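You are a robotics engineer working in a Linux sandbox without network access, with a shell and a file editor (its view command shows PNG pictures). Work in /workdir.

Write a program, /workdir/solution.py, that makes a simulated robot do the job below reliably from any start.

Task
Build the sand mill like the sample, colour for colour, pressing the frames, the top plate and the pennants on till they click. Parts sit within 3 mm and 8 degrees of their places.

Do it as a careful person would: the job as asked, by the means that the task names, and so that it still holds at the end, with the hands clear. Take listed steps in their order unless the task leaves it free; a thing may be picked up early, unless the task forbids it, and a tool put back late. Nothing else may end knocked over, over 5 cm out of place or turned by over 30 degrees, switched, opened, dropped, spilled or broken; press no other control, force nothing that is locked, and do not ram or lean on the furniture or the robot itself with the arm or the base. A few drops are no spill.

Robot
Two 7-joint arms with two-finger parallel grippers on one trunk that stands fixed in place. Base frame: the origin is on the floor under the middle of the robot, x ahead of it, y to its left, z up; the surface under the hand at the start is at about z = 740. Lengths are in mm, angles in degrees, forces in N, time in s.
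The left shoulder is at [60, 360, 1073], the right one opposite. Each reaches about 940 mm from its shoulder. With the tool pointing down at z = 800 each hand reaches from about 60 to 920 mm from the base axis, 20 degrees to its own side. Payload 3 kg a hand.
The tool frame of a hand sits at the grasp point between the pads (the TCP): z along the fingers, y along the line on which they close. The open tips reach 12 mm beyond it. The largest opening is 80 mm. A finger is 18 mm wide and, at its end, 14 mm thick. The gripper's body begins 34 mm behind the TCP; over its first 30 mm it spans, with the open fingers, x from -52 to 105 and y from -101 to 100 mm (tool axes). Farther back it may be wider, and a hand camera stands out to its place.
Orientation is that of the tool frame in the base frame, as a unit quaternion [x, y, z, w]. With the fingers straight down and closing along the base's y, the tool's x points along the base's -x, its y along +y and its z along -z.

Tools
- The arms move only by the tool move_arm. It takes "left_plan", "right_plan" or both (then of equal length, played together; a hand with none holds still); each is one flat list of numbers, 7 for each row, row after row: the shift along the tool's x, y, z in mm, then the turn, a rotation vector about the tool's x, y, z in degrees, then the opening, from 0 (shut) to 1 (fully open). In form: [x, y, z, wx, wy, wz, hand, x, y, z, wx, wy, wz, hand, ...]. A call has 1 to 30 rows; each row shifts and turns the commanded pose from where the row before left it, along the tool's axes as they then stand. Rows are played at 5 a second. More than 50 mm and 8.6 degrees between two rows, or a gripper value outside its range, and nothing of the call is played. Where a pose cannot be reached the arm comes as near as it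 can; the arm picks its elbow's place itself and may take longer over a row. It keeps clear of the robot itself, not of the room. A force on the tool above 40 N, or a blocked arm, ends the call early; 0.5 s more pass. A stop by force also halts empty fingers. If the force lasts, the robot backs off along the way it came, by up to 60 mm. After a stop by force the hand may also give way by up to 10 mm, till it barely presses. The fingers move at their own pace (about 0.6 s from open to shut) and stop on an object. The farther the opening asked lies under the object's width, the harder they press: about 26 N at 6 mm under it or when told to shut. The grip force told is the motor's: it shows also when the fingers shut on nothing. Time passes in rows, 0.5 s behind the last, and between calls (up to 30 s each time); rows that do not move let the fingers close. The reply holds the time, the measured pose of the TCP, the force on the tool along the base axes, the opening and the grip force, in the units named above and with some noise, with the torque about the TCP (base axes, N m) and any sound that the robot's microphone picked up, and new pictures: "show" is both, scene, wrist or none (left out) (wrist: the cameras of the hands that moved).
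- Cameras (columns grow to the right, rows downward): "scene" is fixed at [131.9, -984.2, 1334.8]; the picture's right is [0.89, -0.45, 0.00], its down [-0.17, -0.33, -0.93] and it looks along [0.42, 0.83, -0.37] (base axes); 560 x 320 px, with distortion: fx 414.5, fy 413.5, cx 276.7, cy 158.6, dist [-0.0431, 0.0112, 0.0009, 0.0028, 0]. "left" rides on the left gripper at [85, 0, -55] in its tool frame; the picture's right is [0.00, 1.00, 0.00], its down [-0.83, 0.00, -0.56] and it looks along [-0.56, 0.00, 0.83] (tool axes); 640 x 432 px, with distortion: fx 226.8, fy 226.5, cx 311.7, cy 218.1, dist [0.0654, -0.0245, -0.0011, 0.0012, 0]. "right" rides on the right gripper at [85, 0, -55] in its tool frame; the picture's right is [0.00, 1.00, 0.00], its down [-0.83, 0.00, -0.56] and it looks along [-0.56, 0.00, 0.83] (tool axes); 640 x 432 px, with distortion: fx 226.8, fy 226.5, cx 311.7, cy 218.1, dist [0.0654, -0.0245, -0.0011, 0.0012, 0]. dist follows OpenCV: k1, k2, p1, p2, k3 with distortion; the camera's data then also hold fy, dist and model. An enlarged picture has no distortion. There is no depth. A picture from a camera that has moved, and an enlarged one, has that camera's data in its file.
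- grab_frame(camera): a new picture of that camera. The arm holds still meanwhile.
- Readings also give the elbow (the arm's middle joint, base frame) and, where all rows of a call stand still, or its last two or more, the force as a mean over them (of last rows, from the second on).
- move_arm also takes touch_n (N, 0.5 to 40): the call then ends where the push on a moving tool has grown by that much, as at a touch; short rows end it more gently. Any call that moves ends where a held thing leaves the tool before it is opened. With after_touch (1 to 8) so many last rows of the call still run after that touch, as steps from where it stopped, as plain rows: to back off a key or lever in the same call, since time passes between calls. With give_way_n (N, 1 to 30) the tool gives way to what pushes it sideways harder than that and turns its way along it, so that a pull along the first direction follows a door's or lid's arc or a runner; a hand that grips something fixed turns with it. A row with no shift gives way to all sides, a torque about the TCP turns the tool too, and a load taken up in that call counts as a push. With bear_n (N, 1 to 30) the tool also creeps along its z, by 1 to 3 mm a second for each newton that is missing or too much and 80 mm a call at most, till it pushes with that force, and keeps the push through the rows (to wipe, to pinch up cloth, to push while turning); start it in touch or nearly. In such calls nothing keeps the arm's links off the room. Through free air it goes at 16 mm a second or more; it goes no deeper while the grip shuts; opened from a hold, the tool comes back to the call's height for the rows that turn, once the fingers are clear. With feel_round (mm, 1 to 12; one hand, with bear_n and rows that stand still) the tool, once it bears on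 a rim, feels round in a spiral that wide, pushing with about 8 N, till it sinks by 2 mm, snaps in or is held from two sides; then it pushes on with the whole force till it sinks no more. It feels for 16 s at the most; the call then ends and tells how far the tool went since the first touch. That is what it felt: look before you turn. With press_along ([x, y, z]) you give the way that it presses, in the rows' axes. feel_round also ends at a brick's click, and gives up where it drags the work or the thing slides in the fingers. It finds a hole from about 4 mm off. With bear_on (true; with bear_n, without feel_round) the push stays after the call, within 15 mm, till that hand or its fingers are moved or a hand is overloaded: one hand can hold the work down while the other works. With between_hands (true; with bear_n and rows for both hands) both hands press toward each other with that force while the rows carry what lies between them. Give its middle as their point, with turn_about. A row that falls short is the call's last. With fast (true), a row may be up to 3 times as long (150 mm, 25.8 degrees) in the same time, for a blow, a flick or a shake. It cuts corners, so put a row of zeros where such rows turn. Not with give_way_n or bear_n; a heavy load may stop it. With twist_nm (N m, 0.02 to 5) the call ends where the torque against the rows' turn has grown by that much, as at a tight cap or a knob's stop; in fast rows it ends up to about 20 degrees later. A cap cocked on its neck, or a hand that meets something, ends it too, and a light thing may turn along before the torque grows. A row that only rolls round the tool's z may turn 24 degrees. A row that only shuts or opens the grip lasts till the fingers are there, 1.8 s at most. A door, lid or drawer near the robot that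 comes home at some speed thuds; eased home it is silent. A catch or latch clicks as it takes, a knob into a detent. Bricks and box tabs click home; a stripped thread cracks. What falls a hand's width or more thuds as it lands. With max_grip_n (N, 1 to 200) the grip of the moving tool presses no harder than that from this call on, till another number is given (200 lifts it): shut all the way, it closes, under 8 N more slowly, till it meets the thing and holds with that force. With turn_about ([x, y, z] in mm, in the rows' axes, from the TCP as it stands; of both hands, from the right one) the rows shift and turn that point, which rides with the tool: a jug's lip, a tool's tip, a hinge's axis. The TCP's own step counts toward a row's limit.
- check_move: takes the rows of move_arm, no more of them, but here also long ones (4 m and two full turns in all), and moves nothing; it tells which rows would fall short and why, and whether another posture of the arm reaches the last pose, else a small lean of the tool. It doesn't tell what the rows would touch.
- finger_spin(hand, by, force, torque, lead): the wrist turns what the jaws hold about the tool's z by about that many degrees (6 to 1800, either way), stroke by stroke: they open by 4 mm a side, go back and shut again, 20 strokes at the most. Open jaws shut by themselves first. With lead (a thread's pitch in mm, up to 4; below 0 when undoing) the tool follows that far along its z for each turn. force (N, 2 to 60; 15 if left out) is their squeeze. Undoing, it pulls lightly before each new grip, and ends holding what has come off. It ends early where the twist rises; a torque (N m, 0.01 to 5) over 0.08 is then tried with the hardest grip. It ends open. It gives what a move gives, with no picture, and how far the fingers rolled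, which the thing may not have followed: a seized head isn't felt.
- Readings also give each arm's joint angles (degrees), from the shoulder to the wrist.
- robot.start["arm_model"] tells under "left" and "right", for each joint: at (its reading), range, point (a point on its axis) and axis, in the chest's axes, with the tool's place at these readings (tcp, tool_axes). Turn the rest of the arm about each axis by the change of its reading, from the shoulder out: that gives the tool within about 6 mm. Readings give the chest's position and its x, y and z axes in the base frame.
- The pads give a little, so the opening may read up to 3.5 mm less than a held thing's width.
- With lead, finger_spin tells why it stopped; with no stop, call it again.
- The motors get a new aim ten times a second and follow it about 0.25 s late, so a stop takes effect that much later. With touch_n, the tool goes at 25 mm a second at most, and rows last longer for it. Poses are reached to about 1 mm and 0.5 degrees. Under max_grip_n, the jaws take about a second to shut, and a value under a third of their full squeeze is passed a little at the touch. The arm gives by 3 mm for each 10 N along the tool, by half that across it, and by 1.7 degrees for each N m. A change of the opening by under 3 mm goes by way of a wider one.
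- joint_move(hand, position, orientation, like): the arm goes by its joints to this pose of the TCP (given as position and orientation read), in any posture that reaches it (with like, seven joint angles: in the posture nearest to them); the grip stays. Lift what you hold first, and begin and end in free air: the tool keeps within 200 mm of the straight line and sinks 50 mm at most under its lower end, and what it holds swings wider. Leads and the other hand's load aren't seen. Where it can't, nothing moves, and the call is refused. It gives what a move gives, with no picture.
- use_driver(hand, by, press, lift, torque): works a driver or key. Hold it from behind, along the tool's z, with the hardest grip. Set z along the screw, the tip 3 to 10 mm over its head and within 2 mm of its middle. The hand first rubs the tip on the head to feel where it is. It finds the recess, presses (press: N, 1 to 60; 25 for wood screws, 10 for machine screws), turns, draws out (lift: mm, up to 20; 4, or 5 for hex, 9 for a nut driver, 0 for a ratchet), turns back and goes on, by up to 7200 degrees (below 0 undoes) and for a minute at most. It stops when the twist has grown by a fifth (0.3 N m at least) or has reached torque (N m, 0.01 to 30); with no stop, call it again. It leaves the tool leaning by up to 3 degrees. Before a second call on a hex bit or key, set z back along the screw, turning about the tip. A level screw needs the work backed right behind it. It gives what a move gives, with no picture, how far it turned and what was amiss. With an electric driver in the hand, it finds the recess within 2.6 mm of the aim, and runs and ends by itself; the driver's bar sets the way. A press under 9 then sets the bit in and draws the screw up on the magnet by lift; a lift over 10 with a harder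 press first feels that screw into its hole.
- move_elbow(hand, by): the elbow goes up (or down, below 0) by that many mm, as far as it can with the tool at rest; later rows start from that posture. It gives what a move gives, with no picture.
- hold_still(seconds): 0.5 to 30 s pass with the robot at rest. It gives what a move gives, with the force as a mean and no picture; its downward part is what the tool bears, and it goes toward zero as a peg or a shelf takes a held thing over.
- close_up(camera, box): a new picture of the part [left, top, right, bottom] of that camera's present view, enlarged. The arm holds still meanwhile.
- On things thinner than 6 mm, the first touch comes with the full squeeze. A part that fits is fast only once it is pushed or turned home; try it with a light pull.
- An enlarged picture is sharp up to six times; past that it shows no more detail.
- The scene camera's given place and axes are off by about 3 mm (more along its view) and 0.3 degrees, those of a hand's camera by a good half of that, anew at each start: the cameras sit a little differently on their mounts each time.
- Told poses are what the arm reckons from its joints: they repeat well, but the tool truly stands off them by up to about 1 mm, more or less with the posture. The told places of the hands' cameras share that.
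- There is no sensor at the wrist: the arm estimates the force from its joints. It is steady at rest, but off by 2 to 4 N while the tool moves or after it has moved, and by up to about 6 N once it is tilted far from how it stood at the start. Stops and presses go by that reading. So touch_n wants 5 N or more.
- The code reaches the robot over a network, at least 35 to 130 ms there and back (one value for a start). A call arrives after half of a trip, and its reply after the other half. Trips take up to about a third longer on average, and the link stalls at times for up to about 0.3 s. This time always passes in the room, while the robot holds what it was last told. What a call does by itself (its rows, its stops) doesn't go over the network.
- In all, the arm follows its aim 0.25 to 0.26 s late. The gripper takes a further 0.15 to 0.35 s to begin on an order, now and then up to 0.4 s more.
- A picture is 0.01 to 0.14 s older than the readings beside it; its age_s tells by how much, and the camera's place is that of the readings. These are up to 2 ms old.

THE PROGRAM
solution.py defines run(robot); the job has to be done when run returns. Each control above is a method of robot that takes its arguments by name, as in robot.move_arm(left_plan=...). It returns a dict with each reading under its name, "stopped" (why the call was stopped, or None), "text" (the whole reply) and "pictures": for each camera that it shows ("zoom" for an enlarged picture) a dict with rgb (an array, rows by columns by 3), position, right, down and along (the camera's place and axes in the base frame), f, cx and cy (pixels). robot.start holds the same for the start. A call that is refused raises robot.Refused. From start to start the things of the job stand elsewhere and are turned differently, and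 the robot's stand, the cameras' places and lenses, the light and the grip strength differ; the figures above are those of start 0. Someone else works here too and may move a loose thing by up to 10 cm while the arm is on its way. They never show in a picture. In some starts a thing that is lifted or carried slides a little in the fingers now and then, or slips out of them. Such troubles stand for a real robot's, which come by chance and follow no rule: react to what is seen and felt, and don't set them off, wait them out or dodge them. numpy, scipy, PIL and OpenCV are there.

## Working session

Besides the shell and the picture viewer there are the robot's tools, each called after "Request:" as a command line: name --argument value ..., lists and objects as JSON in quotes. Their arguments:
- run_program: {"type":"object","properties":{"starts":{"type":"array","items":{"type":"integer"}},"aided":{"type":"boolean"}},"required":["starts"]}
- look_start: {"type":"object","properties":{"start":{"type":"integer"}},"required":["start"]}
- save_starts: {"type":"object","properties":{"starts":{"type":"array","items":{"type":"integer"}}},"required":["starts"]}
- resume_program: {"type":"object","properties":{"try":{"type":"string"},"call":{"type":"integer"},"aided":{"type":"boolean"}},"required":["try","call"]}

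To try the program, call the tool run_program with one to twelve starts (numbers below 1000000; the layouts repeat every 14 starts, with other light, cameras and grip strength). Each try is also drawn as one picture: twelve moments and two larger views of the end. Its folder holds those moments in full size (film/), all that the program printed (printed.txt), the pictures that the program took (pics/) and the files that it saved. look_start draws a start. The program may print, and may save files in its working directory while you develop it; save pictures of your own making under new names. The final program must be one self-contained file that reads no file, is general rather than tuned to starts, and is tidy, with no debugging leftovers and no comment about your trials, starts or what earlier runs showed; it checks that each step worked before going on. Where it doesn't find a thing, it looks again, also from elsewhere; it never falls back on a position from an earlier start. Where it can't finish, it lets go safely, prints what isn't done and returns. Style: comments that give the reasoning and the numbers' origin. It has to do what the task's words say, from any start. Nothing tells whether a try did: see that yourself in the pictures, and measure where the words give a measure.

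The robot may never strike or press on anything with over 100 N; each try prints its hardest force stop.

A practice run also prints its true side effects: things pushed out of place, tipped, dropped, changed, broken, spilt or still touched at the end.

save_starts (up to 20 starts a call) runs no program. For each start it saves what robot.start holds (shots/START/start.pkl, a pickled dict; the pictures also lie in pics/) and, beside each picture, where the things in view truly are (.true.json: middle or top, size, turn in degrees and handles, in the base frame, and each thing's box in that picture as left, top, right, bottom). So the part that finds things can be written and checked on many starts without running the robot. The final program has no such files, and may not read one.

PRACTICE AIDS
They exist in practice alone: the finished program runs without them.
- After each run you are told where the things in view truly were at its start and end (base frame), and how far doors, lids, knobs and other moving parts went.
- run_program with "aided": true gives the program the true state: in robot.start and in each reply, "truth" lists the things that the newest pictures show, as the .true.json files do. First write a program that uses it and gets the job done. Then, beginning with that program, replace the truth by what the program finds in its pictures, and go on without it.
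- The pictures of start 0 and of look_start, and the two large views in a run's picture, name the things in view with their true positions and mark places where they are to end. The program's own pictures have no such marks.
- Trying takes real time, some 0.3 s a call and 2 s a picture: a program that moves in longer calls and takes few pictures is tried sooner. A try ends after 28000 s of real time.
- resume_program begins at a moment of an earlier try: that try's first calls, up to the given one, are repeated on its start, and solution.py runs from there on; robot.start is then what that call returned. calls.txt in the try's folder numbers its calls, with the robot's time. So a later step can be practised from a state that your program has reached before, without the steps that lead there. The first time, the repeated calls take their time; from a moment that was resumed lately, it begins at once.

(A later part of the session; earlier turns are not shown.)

```bash
cd /workdir && cat src/h_job.py
```

```text
# ----------------------------------------------------------------------------------------------
# Building
# ----------------------------------------------------------------------------------------------

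Move = collections.namedtuple('Move', 'cost arm pick put held width slide seats')
EASY = 8                             # the cost of a pose with a lean of some 50 degrees and tight margins


def cheapest(costs, count):
    return [k for k in np.argsort(costs)[:count] if np.isfinite(costs[k])]


def hover_over(tool, relief, width, shape, T):
    """A pose clear of the part in pose T, from which the fingers slide straight on to their places:
    from above, or along their own length where the part overhangs them."""
    closing, points = tool[:3, 1], apply(inv(tool) @ T, shape.points)
    rise = unit(Z - closing * closing[2])
    if any(touched(points - h * rise @ tool[:3, :3], width + 2 * TIGHT_PLAY, 0) for h in range(12, 50, 4)):
        rise = -tool[:3, 2]
    height = np.clip(relief.depth(tool[None], finger_points(0, width), 3)[0], 35, 80)
    return shift(min(height / rise[2], 80) * rise) @ tool


def free_spots(relief, radius, near, shun):
    """A few places on the board, well apart, with the most room for a part of this radius and for fingers."""
    grid = np.mgrid[tuple(slice(low + 15, high - 15, 6) for low, high in BOARD.T)].reshape(2, -1).T
    room = cv2.distanceTransform(np.uint8(relief.tops < 1), cv2.DIST_L2, 5)[relief.cell(grid)]
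    inset = np.abs(grid[:, None] - BOARD).min(axis=(1, 2))
    merit = (np.minimum(room - radius, 35) + 2 * np.minimum(np.minimum(room, inset) - radius, 0)
             - 0.03 * norm(grid - near[:2]) - 0.2 * np.maximum(grid[:, 1] + 30, 0))
    for point in shun:
        merit -= np.maximum(170 - norm(grid - point[:2]), 0)
    chosen = []
    for k in np.argsort(-merit):
        if len(chosen) < 4 and merit[k] > merit.max() - 60 and all(norm(grid[k] - c) > 70 for c in chosen):
            chosen.append(grid[k])
    return chosen


def resting_poses(kind, spots, tilt):
    """The part, tilted by this angle and turned every way, touching the board at each spot."""
    tips = [turn(Y, tilt)]
    if tilt % 180 and kind.axis is None:
        tips = [turn(axis, s * tilt) for axis in (X, Y) for s in SIDES[len(kind.likes) - 1:]]
    yaws = [0] if kind.axis is Z and not tilt % 180 else range(0, 360 if tilt else 360 // len(kind.likes), 30)
    poses = []
    for spot, yaw, tip in itertools.product(spots, yaws, tips):
        T = turn(Z, yaw) @ tip @ shift(-kind.shape.centre)
        poses.append(shift(*spot, -apply(T, kind.shape.hull)[:, 2].min()) @ T)
    return poses


class Builder(Bench):
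    """Chooses and makes the moves that build the mill."""

    def __init__(self, robot):
        super().__init__(robot)
        self.failed = []                             # poses of the tool in which a move went wrong

    # Choosing a move

    def doubt(self, tools):
        """A cost on poses like those that went wrong: small after one time, which may have been chance."""
        return 4 * sum((norm((tools - T)[..., :3, 3]) < 12) & (np.abs(tools - T)[..., :3, :3].max(axis=(-2, -1)) < 0.3)
                       for T in self.failed) ** 2

    def moves_to(self, part, relief, goals, later, seats):
        """Ways to take the part to one of the goals; `later` is the cost still to come after each."""
        moves, grasps = [], grasps_of(part.kind)
        for arm in self.arms:
            picks, pick_cost, slides = grasps.picks(relief, arm, part.kind, part.pose)
            pick_cost += grasps.dislikes * (1 + seats) + 0.7 * (arm is not self.arm) + self.doubt(picks)
            useful = cheapest(pick_cost.min(axis=0) + grasps.tilt_costs(part.kind, goals), 400 if seats else 40)
            if not useful:
                continue
            puts, put_cost = grasps.only(useful).costs(relief, arm, part.kind, goals)
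            put_cost += np.reshape(later, (-1, 1, 1)) + self.doubt(puts)
            puts, put_cost = puts.reshape(-1, len(useful), 4, 4), put_cost.reshape(-1, len(useful))
            for n, k in enumerate(useful):
                for i, j in itertools.product(cheapest(pick_cost[:, k], 5), cheapest(put_cost[:, n], 5)):
                    cost = pick_cost[i, k] + put_cost[j, n] + norm(turn_between(picks[i, k], puts[j, n])) / 300
                    moves.append(Move(cost, arm, picks[i, k], puts[j, n], inv(grasps.tools[k]), grasps.widths[k],
                                      slides[i, k], seats))
        return moves

    def onward_costs(self, kind, relief, poses, goals):
        """For each pose that a part might be in, the cost of the best move from there to a goal."""
        best, grasps = np.full(len(poses), np.inf), grasps_of(kind)
        grasps = grasps.only(cheapest(grasps.tilt_costs(kind, poses) + grasps.tilt_costs(kind, goals)
                                      + grasps.dislikes, 300 if len(goals) == 1 else 60) or [0])
        for arm in self.arms:
            cost = grasps.costs(relief, arm, kind, goals)[1].min(axis=(0, 1)) + 2 * grasps.dislikes
            useful = cheapest(cost + grasps.tilt_costs(kind, poses), 30)
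            if useful:
                picks = grasps.only(useful).costs(relief, arm, kind, poses)[1]
                best = np.minimum(best, (picks + cost[useful]).min(axis=(1, 2)))
        return best

    def pick_cost(self, part, relief):
        grasps = grasps_of(part.kind)
        return min((grasps.picks(relief, arm, part.kind, part.pose)[1] + grasps.dislikes).min()
                   for arm in self.arms)

    def relief_for(self, part, seated=(), gone=()):
        """What stands in the way of handling the part, once other parts are on the mill or gone."""
        things = {p: (p.kind.shape, p.place) for p in seated}
        if part.base.done:
            things[part.base] = part.base.thing
        return Relief(self.things(part, *things, *gone) + [things[p] for p in things if p is not part.base],
                      [things[p] for p in things if p is part.base])

    def ahead_of(self, part):
        return [p for p in self.parts[:self.parts.index(part)] if not p.done]

    def ways_to_rest(self, part, spots):
        """Sets of poses in which to leave a part at the spots, each pose with the cost still to come.

        Upright is best.  The hand can tip a part by little more than a right angle, so one that lies
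        upside down is first laid on its side, or, failing even that, just taken to where there is room.
        """
        kind, relief = part.kind, self.relief_for(part, self.ahead_of(part))
        upright = resting_poses(kind, spots, 0)
        later = np.minimum(self.onward_costs(kind, relief, upright, [part.place]), 30)
        yield upright, later + 5
        askew = resting_poses(kind, spots, 12)
        yield askew, np.full(len(askew), 20)
        better = upright
        for tilt, *others in filter(None, (kind.sides, kind.sides and (180, 168))):
            poses = resting_poses(kind, spots, tilt)
            later = np.minimum.reduce([self.onward_costs(kind, relief, poses, [part.place]),
                                       self.onward_costs(kind, relief, poses, better) + 8, [60] * len(poses)])
            yield poses + [raised(T, 5) for T in poses], np.r_[later + 6, later + 11]
            for other in others:
                tipping = resting_poses(kind, spots, other)
                yield tipping, np.repeat(later + 11, len(tipping) // len(poses))
            better = poses

    def places_aside(self, part, near, shun=()):
        """Those ways to rest in which the part is wholly on the board and clear of other things."""
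        shape, relief = part.kind.shape, Relief(self.things(part))
        for poses, later in self.ways_to_rest(part, free_spots(relief, shape.radius, near, shun)):
            poses = np.array(poses)
            clear = ((relief.depth(poses, shape.points[::5], 2) < 2)
                     & [floor_z(apply(T, shape.hull)).min() == 0 for T in poses])
            if clear.any():
                yield poses[clear], later[clear]

    def move_aside(self, part, rivals=(), shun=()):
        """The best move to a free spot, or one of the rival moves if that is better."""
        relief, moves = Relief(self.things(part)), list(rivals)
        fair = self.pick_cost(part, relief) + 2 * EASY
        for goals, later in self.places_aside(part, part.pose[:3, 3], shun) if fair < np.inf else ():
            moves += self.moves_to(part, relief, goals, later, False)
            move = self.first_possible(part, [m for m in moves if m.cost < fair])
            if move:
                return move
            moves = [m for m in moves if m.cost >= fair]
        return self.first_possible(part, moves)

    def soon_shut_in(self, part):
        """Loose parts that will never again be in easy reach once this part is on the tower."""
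        for other in self.loose():
            ahead = self.ahead_of(other)
            if part in ahead and other.shifts < 2 and norm(other.pose[:2, 3] - (TOWER_X, 0)) < 220:
                later = np.inf
                for count in range(len(ahead), ahead.index(part), -1):
                    if later > EASY and (count == len(ahead) or ahead[count].kind.clicks):
                        later = min(later, self.pick_cost(other, self.relief_for(other, ahead[:count])))
                if later > EASY and self.pick_cost(other, Relief(self.things(*self.loose()))) + 3 < later:
                    yield other

    def in_the_way(self, part, seats):
        """Loose parts whose going would make this one much easier to handle; the most telling first."""
        places = [part.pose, part.place][:1 + seats]
        near = [p for p in self.loose() if p is not part and min(norm((p.pose - T)[:2, 3]) for T in places) < 200]

        def cost_without(*others):
            relief = self.relief_for(part, gone=others)
            return (min(80, self.pick_cost(part, relief))
                    + (seats and min(80, self.onward_costs(part.kind, relief, [part.place], [part.place])[0])))

        now = cost_without()
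        least = cost_without(*near) if now > EASY else now
        if least > now - EASY:
            return []
        for other in sorted(near, key=lambda p: -norm((p.pose - part.pose)[:2, 3])):
            if cost_without(*set(near) - {other}) < least + (now - least) / 4:
                near.remove(other)
        return near

    def clearing_move(self, part, seats):
        for other in self.in_the_way(part, seats):
            move = other.shifts < 2 and self.move_aside(other, shun=[part.pose[:3, 3], other.pose[:3, 3]])
            if move:
                return other, move
        return None

    def next_move(self, part):
        """The move that best serves to get this part on the mill, and the part that is to make it."""
        for other in self.soon_shut_in(part) if part.kind.clicks else ():
            mover, move = self.clearing_move(other, False) or (other, self.move_aside(other))
            if move:
                return mover, move
        relief = self.relief_for(part)
        moves = self.moves_to(part, relief, [part.place], [0], True)
        mover, move = part, self.first_possible(part, [m for m in moves if m.cost < 10 + 10 * part.shifts])
        if not move:
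            mover, move = self.clearing_move(part, True) or (part, None)
        if not move and np.isfinite(self.onward_costs(part.kind, relief, [part.place], [part.place])[0]):
            move = self.move_aside(part, moves)
        if not move:
            raise Trouble('no grasp is within reach')
        return mover, move

    def first_possible(self, part, moves):
        """The cheapest move that has free ways and that the robot says it can make."""
        relief, without, refused = Relief(self.things()), Relief(self.things(part)), []

        def was_refused(arm, T):
            return any(arm is other and norm(T[:3, 3] - P[:3, 3]) < 12 and norm(turn_between(T, P)) < 12
                       for other, P in refused)

        for move in sorted(moves, key=first):
            arm = move.arm
            if len(refused) > 25:
                break
            if was_refused(arm, move.pick) or was_refused(arm, move.put):
                continue
            self.use(arm)
            span = move.width + 2 * abs(move.slide)
            hover = hover_over(move.pick, relief, span, *part.thing)
            away = hover_over(move.put, relief, move.width, part.kind.shape, move.put @ move.held)
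            load = room_for(part.kind, move.held)
            close_by = np.array(between(move.pick, hover, 15, 8) + between(move.put, away, 15, 8))
            if without.depth(close_by, arm.body, 0, PLATE_Z - 6).max() > 0:
                continue
            there = relief.route(arm, arm.tool, hover, span + 2 * ROOMY_PLAY)
            onward = there and without.route(arm, hover, without.above(move.put, load), move.width, load)
            if not onward:
                refused.append((arm, move.put if there else move.pick))
                continue
            short = arm.short_at(there + [move.pick] + onward + [move.put])
            if short is None:
                return move
            refused.append((arm, move.put if short > len(there) else move.pick))
        return None

    # Carrying it out

    def holding(self):
        return self.load is not None and self.arm.gap > 0.5

    def pick_up(self, part, move):
        arm, kind, planned = self.arm, part.kind, part.pose
        relief, grasp = Relief(self.things(part)), inv(planned) @ move.pick
        span = move.width + 2 * abs(move.slide)
        arm.opening = min(WIDEST, span + 2 * (TIGHT_PLAY if move.width < 6 and kind is not PENNANT else relief.play(move.pick, span)))
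        lift = (hover_over(move.pick, Relief(self.things()), span, *part.thing) - move.pick)[:3, 3]
        self.travel(shift(lift) @ move.pick)
        self.measure(part)
        if part.pose is None or not close_to(kind, part.pose, planned, 7, 7):
            raise Trouble('it has moved')
        tool = alike(kind, part.pose, planned) @ grasp
        tips = apply(tool, finger_points(move.width, arm.opening))
        tool = raised(tool, np.clip((floor_z(tips) + 0.8 - tips[:, 2]).max(), 0, 3))
        arm.go(shift(lift) @ tool)
        arm.go(shift(0.1 * lift) @ tool, step=10, touch_n=10)
        arm.go(tool)
        self.load, self.held, part.pose = part, move.held, None
        for gap in (*np.arange(span - 8, move.width, -12), 0):
            arm.open_to(gap)
        if not self.holding() or abs(arm.gap - move.width) > 4:
            self.let_go(move.width, lift)
            raise Trouble('the fingers missed it')
        arm.go(raised(tool, 10), shift(lift) @ tool, step=12)        # first off any peg that it stands on
        self.measure_held()

    def let_go(self, width, lift=None):
        """Opens the fingers and draws them away; the part is taken to stay where it is."""
        arm, part = self.arm, self.load
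        arm.go(arm.tool)                             # eases off any push
        play = Relief(self.things()).play(arm.tool, width)
        part.pose, self.load = arm.tool @ self.held, None
        part.last_seen = part.pose[:3, 3]
        arm.open_to(width + 2 * play)
        arm.go(shift(lift) @ arm.tool if lift is not None
               else hover_over(arm.tool, Relief(self.things()), width, *part.thing), step=15)

    def times_heard(self, sound):
        return sum(arm.heard.count(sound) for arm in self.arms)

    def joints_open(self):
        """How many of the joints that were pressed are open now, by the sounds of their shutting and opening."""
        return sum(p.pressed for p in self.parts) - self.times_heard('snap') + self.times_heard('pop')

    def lower(self, kind, target):
        """Feels the held part down into its seat, but not so far that it clicks; says whether it is in."""
        arm = self.arm
        inside = kind.entry / 2 + 0.3 if kind.clicks else min(kind.entry - 1.7, 5.3)
        arm.go(raised(target, kind.entry + 7), step=15, touch_n=10)
        while True:
            aside, above = (arm.tool - target)[:2, 3], (arm.tool - target)[2, 3]
            if arm.lag > (1.3 if above < inside else 2) or above < (inside if kind.clicks else -4):
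                return above < inside
            # The arm stops up to 1 mm beside its aim; that is made up for as long as the part has play.
            free = (1, 1) if above > kind.entry + 1 else (kind is WHEEL, 0)
            arm.nudge(*(-0.7 * aside * free), -np.clip(above / 6, 1 if kind.clicks else 1.2, 2.5))

    def seat(self, part, move):
        """A part that catches on a rim is lifted and tried a little aside; dragging it would pop joints."""
        arm, kind, target = self.arm, part.kind, move.put
        for offset in [0 * X] + [1.2 * k * side * axis for k in (1, 2, 3) for axis in (X, Y) for side in SIDES]:
            self.travel(target)
            self.measure_held()
            self.measure_base(part.base)
            place = alike(kind, part.place, move.put @ self.held)
            target = place @ inv(self.held)
            if kind is WHEEL:                        # share the room between the walls with the fingers
                tips = apply(target, finger_points(arm.gap)) - place[:3, 3]
                along = [-DISC_X, DISC_X, *tips[tips[:, 2] < FRAME_HEIGHT - AXLE_Z] @ place[:3, 0]]
                target = shift(-np.clip((min(along) + max(along)) / 2, -1.7, 1.7) * place[:3, 0]) @ target
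            hand = np.vstack([arm.body, finger_points(arm.gap + 1)])
            if self.relief_for(part).depth(raised(target, 3)[None], hand, 0)[0] > 0 and (
                    norm(turn_between(target, move.put)) > 5 or norm((target - move.put)[:3, 3]) > 5):
                raise Trouble('it has slipped too far in the fingers')
            if self.lower(kind, shift(apply(turn(Z, heading(target[:3, 0])), offset)) @ target):
                part.done = True
                self.let_go(arm.gap)
                part.pose = part.place if kind.axis is None else place
                return self.check(part, 4, 7)       # the seats have under 3 mm of play
            arm.go(raised(target, kind.entry + 15), step=10)
        raise Trouble('it would not go into its seat')

    def check(self, part, distance, degrees):
        """Looks whether a part sits in its place within these bounds."""
        kind, others = part.kind, self.things(part)
        view = self.arm.look_at(*part.thing, 10)
        T = fit_seated(view, kind, part.colours, part.pose, others)
        score = support(view, kind.shape, part.colours, T, others)
        if score is not None and not (score > LIKELY and close_to(kind, T, part.place, distance, degrees)):
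            part.done, part.pose = False, T if score > LIKELY else None
            raise Trouble('it does not sit right')

    def reach(self, options):
        """Takes an empty hand to the cheapest of these (cost, arm, pose, opening) that it can get to."""
        relief = Relief(self.things())
        for _, arm, tool, opening in (options[k] for k in cheapest([o[0] for o in options], 30)):
            self.use(arm)
            route = relief.route(arm, arm.tool, tool, opening)
            if route and arm.short_at(route) is None:
                arm.opening = opening
                arm.follow(route)
                return tool
        raise Trouble('it is out of reach for pressing')

    def bear_down(self, centred):
        """Creeps down till something clicks; says whether it did.

        A click takes about 4 N.  The push ends at 12 N, or at 7.5 N where it levers on the joints below.
        """
        snaps, lowest = self.times_heard('snap'), self.arm.tool[2, 3] - 9
        while self.arm.lag < (6 if centred else 3.7) and self.arm.tool[2, 3] > lowest:
            self.arm.nudge(0, 0, -0.7)
            if self.times_heard('snap') > snaps:
                return True
        return False

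    def press(self, part):
        """Presses on a part with the fingertips.  Were it gripped, its jump at the click could jerk the
        joints below open."""
        presses, relief, options = presses_of(part.kind), self.relief_for(part), []
        for arm in self.arms:
            tools, cost = (a[0] for a in presses.costs(relief, arm, part.kind, [part.pose]))
            options += [(cost[i, k] + presses.dislikes[k] + norm(turn_between(arm.tool, tools[i, k])) / 100
                         + (arm is not self.arm), arm, raised(tools[i, k], 30), presses.widths[k])
                        for i, k in np.ndindex(cost.shape)]
        hover = self.reach(options)
        self.arm.go(raised(hover, -20), step=15, touch_n=10)
        self.arm.go(raised(hover, -25))
        part.pressed |= self.bear_down(part.kind is not PENNANT) or self.joints_open() < 0
        self.arm.go(hover, step=15)

    def press_from_front(self, part):
        """Presses on a part that is built over: a frame gripped by its walls, the plate on its ends."""
        relief, options = Relief(self.things()), []
        points = [(0, -25, 28)] if part.kind is PLATE else [(0, -22, 15), (0, -22, 41)]
        for arm, point, side, lean in itertools.product(self.arms, points, SIDES, (60, 71)):
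            tool = part.pose @ hand_pose(point, 90 * side, lean * side)
            if relief.depth(tool[None], arm.body, 0)[0] < 0:
                before = shift(0, -45, 0) @ tool
                options.append((relief.costs(arm, before[None], 70)[0], arm, before, WIDEST))
        before = self.reach(options)
        arm, tool = self.arm, shift(0, 45, 0) @ before
        arm.go(tool, step=10, touch_n=10)
        if part.kind is FRAME:
            arm.open_to(0)
        self.bear_down(False)
        arm.go(arm.tool)
        arm.open_to(WIDEST)
        arm.go(tool, before, step=10)

    def shut_joints(self):
        """A joint that has popped open clicks again only under a push on its own part, so all are tried."""
        for part in self.parts:
            if part.pressed and self.joints_open() > 0:
                self.attempt(part, self.press if part is self.top() or part.kind is PENNANT
                             else self.press_from_front)

    def set_down(self, part, put, held):
        self.travel(put)
        self.measure_held()
        tool = put @ held @ inv(alike(part.kind, self.held, held))
        hand = np.vstack([self.arm.body, finger_points(self.arm.gap + 2 * TIGHT_PLAY)])
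        relief = Relief(self.things())
        if relief.depth(tool[None], hand, 0)[0] > 8:  # it has slipped, and the hand cannot make up for that
            tool = put
        points = np.vstack([hand, apply(self.held, part.kind.shape.hull)])
        tool = raised(tool, min(40, relief.depth(tool[None], points, 0)[0] + 0.5))
        self.arm.go(raised(tool, 6), step=15, touch_n=10)
        self.arm.go(tool, step=3)
        self.let_go(self.arm.gap)
        part.shifts += 1
        self.measure(part)

    def carry_out(self, part, move):
        self.failed.append(move.pick)                # till it has worked
        self.pick_up(part, move)
        self.failed[-1] = move.put
        if move.seats:
            self.seat(part, move)
        else:
            self.set_down(part, move.put, move.held)
        self.failed.pop()

    def recover(self):
        """Lifts the hand clear and empties it, on a free spot if it still holds something."""
        arm, part, relief = self.arm, self.load, Relief(self.things())
        arm.wait(1)
        arm.play([T for T in (raised(arm.tool, height) for height in (10, 20, 30))
                  if relief.depth(T[None], arm.body, 0, PLATE_Z - 6)[0] < 10] or [arm.tool])
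        if self.holding():
            grasp = Grasps([(inv(self.held), arm.gap, 0)])
            for goals, later in self.places_aside(part, arm.tool[:3, 3]):
                puts, cost = grasp.costs(relief, arm, part.kind, goals)
                for k in cheapest((cost + later[:, None, None]).ravel(), 3):
                    if self.holding():
                        with contextlib.suppress(Trouble):
                            return self.set_down(part, puts.reshape(-1, 4, 4)[k], self.held)
        if self.load:
            part.last_seen, self.load = arm.tool[:3, 3], None
            arm.open_to(arm.gap + 10)

    # The whole job

    def attempt(self, part, step):
        """Does one step with a part; if it goes wrong, leaves the hand empty and clear."""
        try:
            step(part)
            return True
        except Trouble as trouble:
            print(f'{part}: {trouble}')
            part.troubles[str(trouble)] += 1
            with contextlib.suppress(Trouble):
                self.recover()
            return False

    def advance(self, part):
        if part.pose is None:
            self.search(part)
        if not part.done and close_to(part.kind, part.pose, part.place, 2.5, 6):   # it has fallen into place
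            part.done, part.pose = True, part.place if part.kind.axis is None else part.pose
        if not part.done:
            self.carry_out(*self.next_move(part))
        elif not part.finished:
            self.press(part)
            if not part.pressed:
                raise Trouble('it did not click')

    def inspect(self):
        """Looks whether the parts that lie open on the mill have stayed there.  Says whether all have."""
        built_on = [p.base for p in self.parts if p.done and p.kind.clicks]
        lying = [p for p in self.parts
                 if p.done and not p.pressed and not (p.kind in (PAN, WHEEL) and p.base in built_on)]
        with contextlib.suppress(Trouble):
            self.go_to_lookout(BEFORE_MILL)
            for part in lying:
                with contextlib.suppress(Trouble):
                    self.check(part, 6, 12)          # from so far off, only a knock shows
        return all(p.done for p in lying)

    def next_part(self):
        return next((p for p in self.parts if p.base.done and not p.finished and not p.given_up), None)

    def build(self):
        self.find_foot()
        self.survey()
        for part in self.parts:
            if part.pose is None:
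                self.attempt(part, self.search)
        pops = 0
        for _ in range(150):
            part = self.next_part()
            if part is None and self.inspect():
                break
            if part and not self.attempt(part, self.advance):
                self.look_round(part)
                self.inspect()
            while pops < min(20, self.times_heard('pop')):
                pops = self.times_heard('pop')
                self.shut_joints()
        self.use(None)

    def left_undone(self):
        return ([f'the {p} is not {"pressed home" if p.done else "in its place"}' for p in self.parts if not p.finished]
                + ['a joint of the tower has popped open'] * (self.joints_open() > 0))


def run(robot):
    builder = Builder(robot)
    try:
        builder.build()
    except (Trouble, robot.Refused) as trouble:
        print('Stopped:', trouble)
        if builder.arm:
            with contextlib.suppress(Trouble, robot.Refused):
                builder.recover()
    undone = builder.left_undone()
    print('Not done: ' + '; '.join(undone) if undone else 'The sand mill is built.')
```

```bash
cd /workdir && cat src/a_geometry.py src/b_parts.py
```

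```text
"""Builds the toy sand mill like its sample.

Every part is found by fitting a small solid model to the hand cameras' pictures.  A grasp is then
chosen that suits both the place where the part lies and its seat on the mill; where there is none,
the part is first set down on a free spot in a better pose.  Before a part is seated, it and the mill
are measured again with the same camera, so that slips in the fingers and camera errors cancel.

Lengths are in mm, angles in degrees, forces in N.  Poses are 4 x 4 matrices.
"""
import collections
import contextlib
import functools
import itertools
import re

import cv2
import numpy as np
from scipy.ndimage import maximum_filter1d
from scipy.spatial import ConvexHull, Delaunay
from scipy.spatial.transform import Rotation

# ----------------------------------------------------------------------------------------------
# Poses
# ----------------------------------------------------------------------------------------------

X, Y, Z = np.eye(3)


def pose(rotation=None, position=(0, 0, 0)):
    T = np.eye(4)
    if rotation is not None:
        T[:3, :3] = rotation
    T[:3, 3] = position
    return T


def shift(*vector):
    return pose(position=np.ravel(vector))


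def rotation_by(vector):
    """Rotation matrix of a rotation vector in radians."""
    return cv2.Rodrigues(np.asarray(vector, float))[0]


def turn(axis, degrees):
    return pose(rotation_by(np.radians(degrees) * np.asarray(axis)))


def inv(T):
    return pose(T[:3, :3].T, -T[:3, :3].T @ T[:3, 3])


def apply(T, points):
    return np.asarray(points) @ T[:3, :3].T + T[:3, 3]


def norm(v):
    v = np.asarray(v)
    return np.sqrt(np.einsum('...i,...i', v, v))


def unit(v):
    v = np.asarray(v, float)
    return v / np.maximum(norm(v), 1e-9)[..., None]


def dot(a, b):
    return np.sum(a * b, axis=-1)


def square_to(v, axis):
    """The part of v that is square to the unit vector `axis`."""
    return v - axis * dot(v, axis)[..., None]


def angle(a, b):
    return float(np.degrees(np.arccos(np.clip(unit(a) @ unit(b), -1, 1))))


def turn_between(A, B):
    """Rotation vector, in degrees and in the axes of A, that leads from A to B."""
    return Rotation.from_matrix(A[:3, :3].T @ B[:3, :3]).as_rotvec(degrees=True)


def swing(a, b):
    """The least rotation that takes direction a to direction b."""
    axis = np.cross(a, b)
    if norm(axis) < 1e-6:
        axis = np.cross(a, X if abs(a[0]) < 0.9 else Y)
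    return turn(unit(axis), angle(a, b))


def about(point, T):
    return shift(point) @ T @ shift(-np.asarray(point))


def blend(A, B, share):
    step = rotation_by(np.radians(turn_between(A, B)) * share)
    return pose(A[:3, :3] @ step, A[:3, 3] + share * (B[:3, 3] - A[:3, 3]))


def heading(v):
    return float(np.degrees(np.arctan2(v[1], v[0])))


def wrap(degrees):
    return (degrees + 180) % 360 - 180


# ----------------------------------------------------------------------------------------------
# Solid models.  A solid is a stack of closed rings of points, capped at both ends.
# ----------------------------------------------------------------------------------------------

def prism(outline, low, high, axis=2):
    """An anticlockwise outline, in the two axes that follow `axis`, drawn out along that axis."""
    rings = np.array([[(a, b, h) for a, b in outline] for h in (low, high)], float)
    return np.roll(rings, axis + 1, axis=2)


def block(x, y, z):
    (x0, x1), (y0, y1) = sorted(x), sorted(y)
    return prism([(x0, y0), (x1, y0), (x1, y1), (x0, y1)], *sorted(z))


def lathe(profile, at=(0, 0), axis=2, sides=32):
    """A turned body; the (radius, height) profile runs up the outside, then down the inside."""
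    a = np.arange(sides) * 2 * np.pi / sides
    rings = np.array([np.c_[at[0] + r * np.cos(a), at[1] + r * np.sin(a), np.full(sides, h)]
                      for r, h in profile])
    return np.roll(rings, axis + 1, axis=2)


def tray(half_x, half_y, profile):
    """Like lathe, but with the four quarters of each ring pulled apart to a rounded rectangle."""
    a = np.radians([q * 90 + k * 22.5 for q in range(4) for k in range(5)])
    corner = np.repeat([(1, 1), (-1, 1), (-1, -1), (1, -1)], 5, axis=0) * (half_x, half_y)
    return np.array([np.c_[corner + r * np.c_[np.cos(a), np.sin(a)], np.full(20, h)]
                     for r, h in profile])


def ring_normal(ring):
    return unit(np.cross(ring, np.roll(ring, -1, axis=0)).sum(axis=0))


def cap_triangles(ring):
    flat = (ring @ swing(Z, ring_normal(ring))[:3, :2]).astype(np.float32)
    return [ring[t] for t in Delaunay(flat).simplices
            if cv2.pointPolygonTest(flat, tuple(map(float, flat[t].mean(axis=0))), False) > 0]


def triangles_of(solids):
    triangles = []
    for rings in solids:
        after = np.roll(rings, -1, axis=1)
        for corners in ((rings[:-1], after[:-1], after[1:]), (rings[:-1], after[1:], rings[1:])):
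            triangles.extend(np.stack(corners, axis=2).reshape(-1, 3, 3))
        triangles += cap_triangles(rings[0]) + cap_triangles(rings[-1])
    return np.array(triangles)


def surface_points(triangles, spacing):
    points = []
    for a, b, c in triangles:
        n = int(np.ceil(1.5 * max(norm(b - a), norm(c - a), norm(c - b)) / spacing))
        i, j = np.triu_indices(n + 1)
        points.append(a + np.outer(i, b - a) / n + np.outer(j - i, c - a) / n)
    points = np.vstack([triangles.reshape(-1, 3)] + points)
    return points[np.unique(np.round(points / spacing), axis=0, return_index=True)[1]]


def hidden(points, eye, triangles, slack=0.6):
    """Which points lie, seen from eye, more than `slack` behind one of the triangles."""
    a, b, c = (triangles[:, k] - eye for k in range(3))
    sides = np.array([np.cross(b, c), np.cross(c, a), np.cross(a, b)])
    volume = np.einsum('ij,ij->i', a, sides[0])
    keep = np.abs(volume) > 1e-3
    rays = (points - eye).astype(np.float32)
    u, v, w = (rays @ (side[keep] / volume[keep, None]).T.astype(np.float32) for side in sides)
    behind = u + v + w > (1 + slack / norm(rays))[:, None]
    return (behind & (np.minimum(np.minimum(u, v), w) > -1e-5)).any(axis=1)


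class Shape:
    """Solids with what is needed to see them (edge samples) and to avoid them (surface points)."""

    def __init__(self, solids, circles=(), spacing=2.0):
        """`circles` are the rims of holes: (x, y, z, radius, +1 on a top face or -1 underneath)."""
        self.triangles = triangles_of(solids)
        self.points = surface_points(self.triangles, 1.25 * spacing)
        corners = self.triangles.reshape(-1, 3)
        self.hull = corners[ConvexHull(corners).vertices]
        self.centre = (corners.min(axis=0) + corners.max(axis=0)) / 2
        self.radius = norm(corners - self.centre).max()
        edges = []                                   # start, end, normals of the two faces
        for rings in solids:
            after = np.roll(rings, -1, axis=1)
            faces = unit(np.cross(after[1:] - rings[:-1], rings[1:] - after[:-1]))
            ends = [np.broadcast_to(s * ring_normal(rings[k]), faces[:1].shape)
                    for s, k in ((-1, 0), (1, -1))]
            bands = np.concatenate([ends[0], faces, ends[1]])
            edges.append(np.stack([rings, after, bands[:-1], bands[1:]], axis=2))
            edges.append(np.stack([rings[:-1], rings[1:], faces, np.roll(faces, 1, axis=1)], axis=2))
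        for x, y, z, radius, side in circles:
            ring = lathe([(radius, z)], (x, y), sides=16 if radius < 5 else 32)[0]
            face = np.broadcast_to(side * Z, ring.shape)
            inward = unit((x, y, z) - ring)
            edges.append(np.stack([ring, np.roll(ring, -1, axis=0), face, inward], axis=1))
        edges = np.vstack([e.reshape(-1, 4, 3) for e in edges])
        length = norm(edges[:, 1] - edges[:, 0])
        count = np.maximum(1, np.round(length / spacing)).astype(int)
        share = np.concatenate([(np.arange(n) + 0.5) / n for n in count])
        start, end, self.face_a, self.face_b = np.repeat(edges, count, axis=0).transpose(1, 0, 2)
        self.corner = start + share[:, None] * (end - start)
        self.tangent = unit(end - start)
        self.length = np.repeat(length / count, count)
        self.sharp = np.einsum('ij,ij->i', self.face_a, self.face_b) < np.cos(np.radians(50))
        # Moulded edges are rounded by about 0.5 mm, so they show a little inside the sharp corner.
        self.edge = self.corner - 0.15 * unit(self.face_a + self.face_b) * self.sharp[:, None]
        self.sketches = {}

    def edges_seen(self, eye):
        """Edge samples in sight from eye (in the shape's axes), and which of them are contours."""
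        towards = eye - self.edge
        front_a = np.einsum('ij,ij->i', towards, self.face_a) > 0
        front_b = np.einsum('ij,ij->i', towards, self.face_b) > 0
        contour = front_a != front_b
        index = np.flatnonzero(contour | (self.sharp & front_a))
        index = index[~hidden(self.corner[index], eye, self.triangles)]
        return index, contour[index]

    def sketch(self, eye):
        """Some 80 weighted edge samples as seen from about this eye; kept, to make searches quick."""
        key = tuple(np.round(7 * unit(eye - self.centre)))
        if key not in self.sketches:
            index, contour = self.edges_seen(self.centre + 280 * unit(key))
            total = np.cumsum(self.length[index] * np.where(contour, 1, 0.5))
            picks = np.searchsorted(total, (np.arange(80) + 0.5) / 80 * total[-1])
            self.sketches[key] = index[picks], total[-1] / 80
        return self.sketches[key]


# ----------------------------------------------------------------------------------------------
# The toy.  Its sizes were taken from close pictures of the parts.  A part's origin is the middle
# of its underside (a wheel's: its middle), with x along the foot and z up as it sits on the mill.
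# ----------------------------------------------------------------------------------------------

SIDES = (-1, 1)
TOWER_X, RING_X = -20, 44                            # on the foot
FOOT_TOP, FRAME_HEIGHT = 24, 52
AXLE_Z, DISC_X = 29, 20.6                            # a wheel's height in its frame, and its discs' outer faces
PEGS = [(29 * a, 15 * b) for a in SIDES for b in SIDES]


def peg(x, y, z, height=6):
    return lathe([(3, z), (3, z + height - 2), (1.9, z + height)], (x, y), sides=10)


def foot_solids():
    solids = [tray(64.2, 34.1, [(1.8, 0), (1.8, 3.8), (1.2, 4.4)]),
              lathe([(17.7, 4.4), (17.7, 10.4), (14.6, 10.4), (14.6, 4.4)], (RING_X, 0))]
    for a in SIDES:
        solids += [block((TOWER_X + 23 * a, TOWER_X + 35 * a), (-24, 24), (4.4, FOOT_TOP)),
                   block((TOWER_X - 20, TOWER_X + 20), (26.5 * a, 29.4 * a), (4.4, 7.5))]
    return solids + [peg(TOWER_X + x, y, FOOT_TOP) for x, y in PEGS]


def frame_solids():
    half = [(24, 0), (24, FRAME_HEIGHT), (8, FRAME_HEIGHT), (4.2, 45.5), (4.2, 25.4)]
    wall = half + [(-y, z) for y, z in half[::-1]]
    return ([prism(wall, x, x + 12, axis=0) for x in (-35, 23)]
            + [block((-23, 23), (20 * a, 24 * a), (0, 6)) for a in SIDES]
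            + [peg(x, y, FRAME_HEIGHT) for x, y in PEGS])


def wheel_solids():
    paddle = block((-18.4, 18.4), (-0.95, 0.95), (-17.4, 17.4))
    return ([lathe([(3.4, -37.9), (3.4, 37.9)], axis=0, sides=12)]
            + [lathe([(18, x), (18, x + 2.2)], axis=0) for x in (-DISC_X, DISC_X - 2.2)]
            + [apply(turn(X, 60 * k), paddle) for k in range(3)])


class Kind:
    """What is the same for all parts of one make."""

    def __init__(self, name, shape, pinches, entry, sides=(), likes=(), axis=None, presses=()):
        self.name, self.shape, self.clicks = name, shape, bool(presses)
        self.pinches = pinches       # (middle of the pads, closing direction, width, dislike)
        self.presses = presses       # where to click it home: (middle of the tips, direction, opening)
        self.entry = entry           # how far above its seat it, or a finger, first meets the mill
        self.sides = sides           # its tilt when on its side, then tilts from which it tips to that
        self.axis = axis             # it may be turned at will about this axis
        self.likes = [pose()] + list(likes)          # other turns that leave it the same
        self.paint = np.zeros(len(shape.points))     # which of a part's colours each point has


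def all_round(step):
    return [turn(Z, a)[:3, 1] for a in range(0, 180, step)]


HALF_TURN = [turn(Z, 180)]
MAKESHIFT = 10                       # dislike of a hold that only serves to get a part out of a corner
FOOT = Kind('foot', Shape(foot_solids()), [], 0)
FRAME = Kind(
    'frame', Shape(frame_solids()),
    [((0, y, z), X, 70, y / 14) for y in (0, 14) for z in (10, 24, 34, 43)]
    + [((29, 0, z), Y, 48, 2) for z in (10, 24, 34, 43)]
    + [((29, y, z), X, 12, 3) for y in (-15, 0, 15) for z in (14, 30, 44)],
    entry=6, sides=(90, 75, 105), likes=HALF_TURN,
    presses=[((0, 0, 58), unit((x, y, 0)), 51) for x, y in PEGS[:2]])      # on two opposite pegs
# Pads that meet only the paddles' tips squeeze a wheel out, so they take the axle or a disc.  The
# axle's ends are best: held by them, the wheel is centred between the walls of its frame.
WHEEL = Kind(
    'wheel', Shape(wheel_solids()),
    [((0, 0, 0), X, 76, 0), ((12.3, 0, 0), Y, 36, 8), ((19.5, 0, 0), Y, 36, 2),
     ((0, 0, 14.5), X, 41, 1), ((32, 0, 0), Y, 7, MAKESHIFT)],
    entry=31, likes=HALF_TURN, axis=X)
PLATE = Kind(
    'top plate',
    Shape([block((-54, 54), (-24, 24), (0, 10))] + [peg(44 * a, 0, 10, 8) for a in SIDES],
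          [(x, y, z, r, side) for z, side in ((0, -1), (10, 1))
           for x, y, r in [(0, 0, 9.1)] + [(x, y, 3.3) for x, y in PEGS]]),
    [((x, 0, z), Y, 48, x / 15) for x in (0, 10, 25, 44) for z in (9.5, 3)]
    + [((44, 0, 19.5), way, 6, MAKESHIFT) for way in all_round(30)],
    entry=6, sides=(90,), likes=HALF_TURN, presses=[((0, 0, 10), way, 20) for way in all_round(45)])
PAN = Kind(
    'pan',
    Shape([tray(18, 21, [(2.5, 0), (4, 1.5), (4, 15.4), (3.4, 16), (2.6, 16), (2, 15.4), (2, 3.2)])]),
    [((0, 0, z), way, width, 0) for way, width in ((Y, 50), (X, 44)) for z in (15, 11, 5)]
    + [((0, 24, 14), Y, 2, MAKESHIFT), ((21, 0, 14), X, 2, MAKESHIFT)],
    entry=20, sides=(90, 80, 100), likes=HALF_TURN)
PAIL = Kind(
    'pail', Shape([lathe([(13.3, 0), (13.8, 1), (14, 10), (16, 28), (14.2, 28), (12.6, 2)])]),
    [((0, 0, 22.5), Y, 32, 0), ((0, 0, 7), Y, 29, 1), ((0, 12.5, 31.5), Y, 5, MAKESHIFT)],
    entry=6, sides=(86, 100, 110), axis=Z)
HOPPER = Kind(
    'hopper',
    Shape([lathe([(8, 0), (8, 9), (13, 9), (13, 12.4), (27, 30), (27, 40), (24.8, 40), (24.8, 31),
                  (6, 12), (6, 0.5)])]),
    [((0, 0, 34), Y, 54, 0), ((0, 0, 30), Y, 54, 1), ((0, 0, -1), Y, 16, 4),
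     ((0, 25, 41), Y, 4, MAKESHIFT)],
    entry=9, sides=(58, 70, 80, 90, 100), axis=Z)
SIEVE = Kind(
    'sieve',
    Shape([lathe([(22, 0), (22, 6.8), (27, 6.8), (27, 17), (24.8, 17), (24.8, 9), (20.5, 9),
                  (20.5, 2)])]),
    [((0, 0, z), Y, 54, (16 - z) / 2) for z in (16, 12, 8)] + [((0, 25, 19), Y, 4, MAKESHIFT)],
    entry=7, sides=(90, 80, 70), axis=Z)
PENNANT = Kind(
    'pennant',
    Shape([lathe([(8, 0), (8, 15)], sides=20), lathe([(2, 15), (2, 60.3)], sides=12),
           prism([(43.1, 1.8), (58.9, 1.8), (50.9, 21.7)], -1, 1, axis=1)]),
    [((0, 0, 27), way, 4, 0) for way in all_round(15)] + [((0, 0, 9), way, 16, 0) for way in all_round(30)]
    + [((4, 0, z), Y, 4, 7) for z in (40, 52)],
    entry=8, sides=(96,), presses=[(60.3 * Z + 7 * way, way, 0) for way in all_round(45)])
PENNANT.paint[(PENNANT.shape.points[:, 0] > 2.1) & (PENNANT.shape.points[:, 2] > 40)] = 1   # the flag

PLATE_Z = FOOT_TOP + 3 * FRAME_HEIGHT

# The work frame has its origin under the middle of the foot, x towards the pail's ring and y
# towards the wall.  The work board and its fixtures are laid out round the foot like this.
BOARD = np.array([(-280, -125), (280, 130)])
TABLE = np.array([(-301, -168), (480, 181)])
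NEXT_BOARD_X = 300
TABLE_Z, WALL_Y = -12, 186
BOARD_GREY = np.array([1.04, 1.0, 0.91])             # its red, green and blue under a plain camera
SAMPLE_AT = (194, 78, 0)
TABLE_TOP = Shape([block(*TABLE.T, (TABLE_Z - 1, TABLE_Z))], spacing=50)
BOARDS = Shape([block(x, BOARD[:, 1], (TABLE_Z, 0)) for x in (BOARD[:, 0], (NEXT_BOARD_X, TABLE[1, 0]))],
               spacing=50)
CORNER_BLOCKS = Shape([block((x0 * a, 74 * a), (y0 * b, 44 * b), (0, 11))
                       for a in SIDES for b in SIDES for x0, y0 in ((52, 37.5), (67.5, 22))])
RAILS = Shape([block((-22, 22), (11 * a, 15 * a), (0, 3.5)) for a in SIDES])
FIXTURES = ([(CORNER_BLOCKS, shift(at)) for at in ((0, 0, 0), SAMPLE_AT)]
            + [(RAILS, shift(x, y, 0)) for x, y in ((-129, 2), (-229, 2), (-206, -81))]
            + [(Shape([block((123, 193), (12, 30), (0, 0.2))]), pose())]        # the sample's label
            + [(Shape([peg(0, 0, 0, 8)]), shift(x, -95, 0)) for x in (164, 227)]
            + [(Shape([lathe([(15, 0), (15, 10), (9, 10), (9, 0.1)], sides=16)]), shift(231, -25, 0))])


def floor_z(points, margin=0.0):
    """Height of the board or the table under each point; the boards count `margin` larger."""
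    x, y = points[..., 0], points[..., 1]
    along = ((x > BOARD[0, 0] - margin) & (x < BOARD[1, 0] + margin)) | (x > NEXT_BOARD_X - margin)
    return np.where(along & (y > BOARD[0, 1] - margin) & (y < BOARD[1, 1] + margin), 0.0, TABLE_Z)
```

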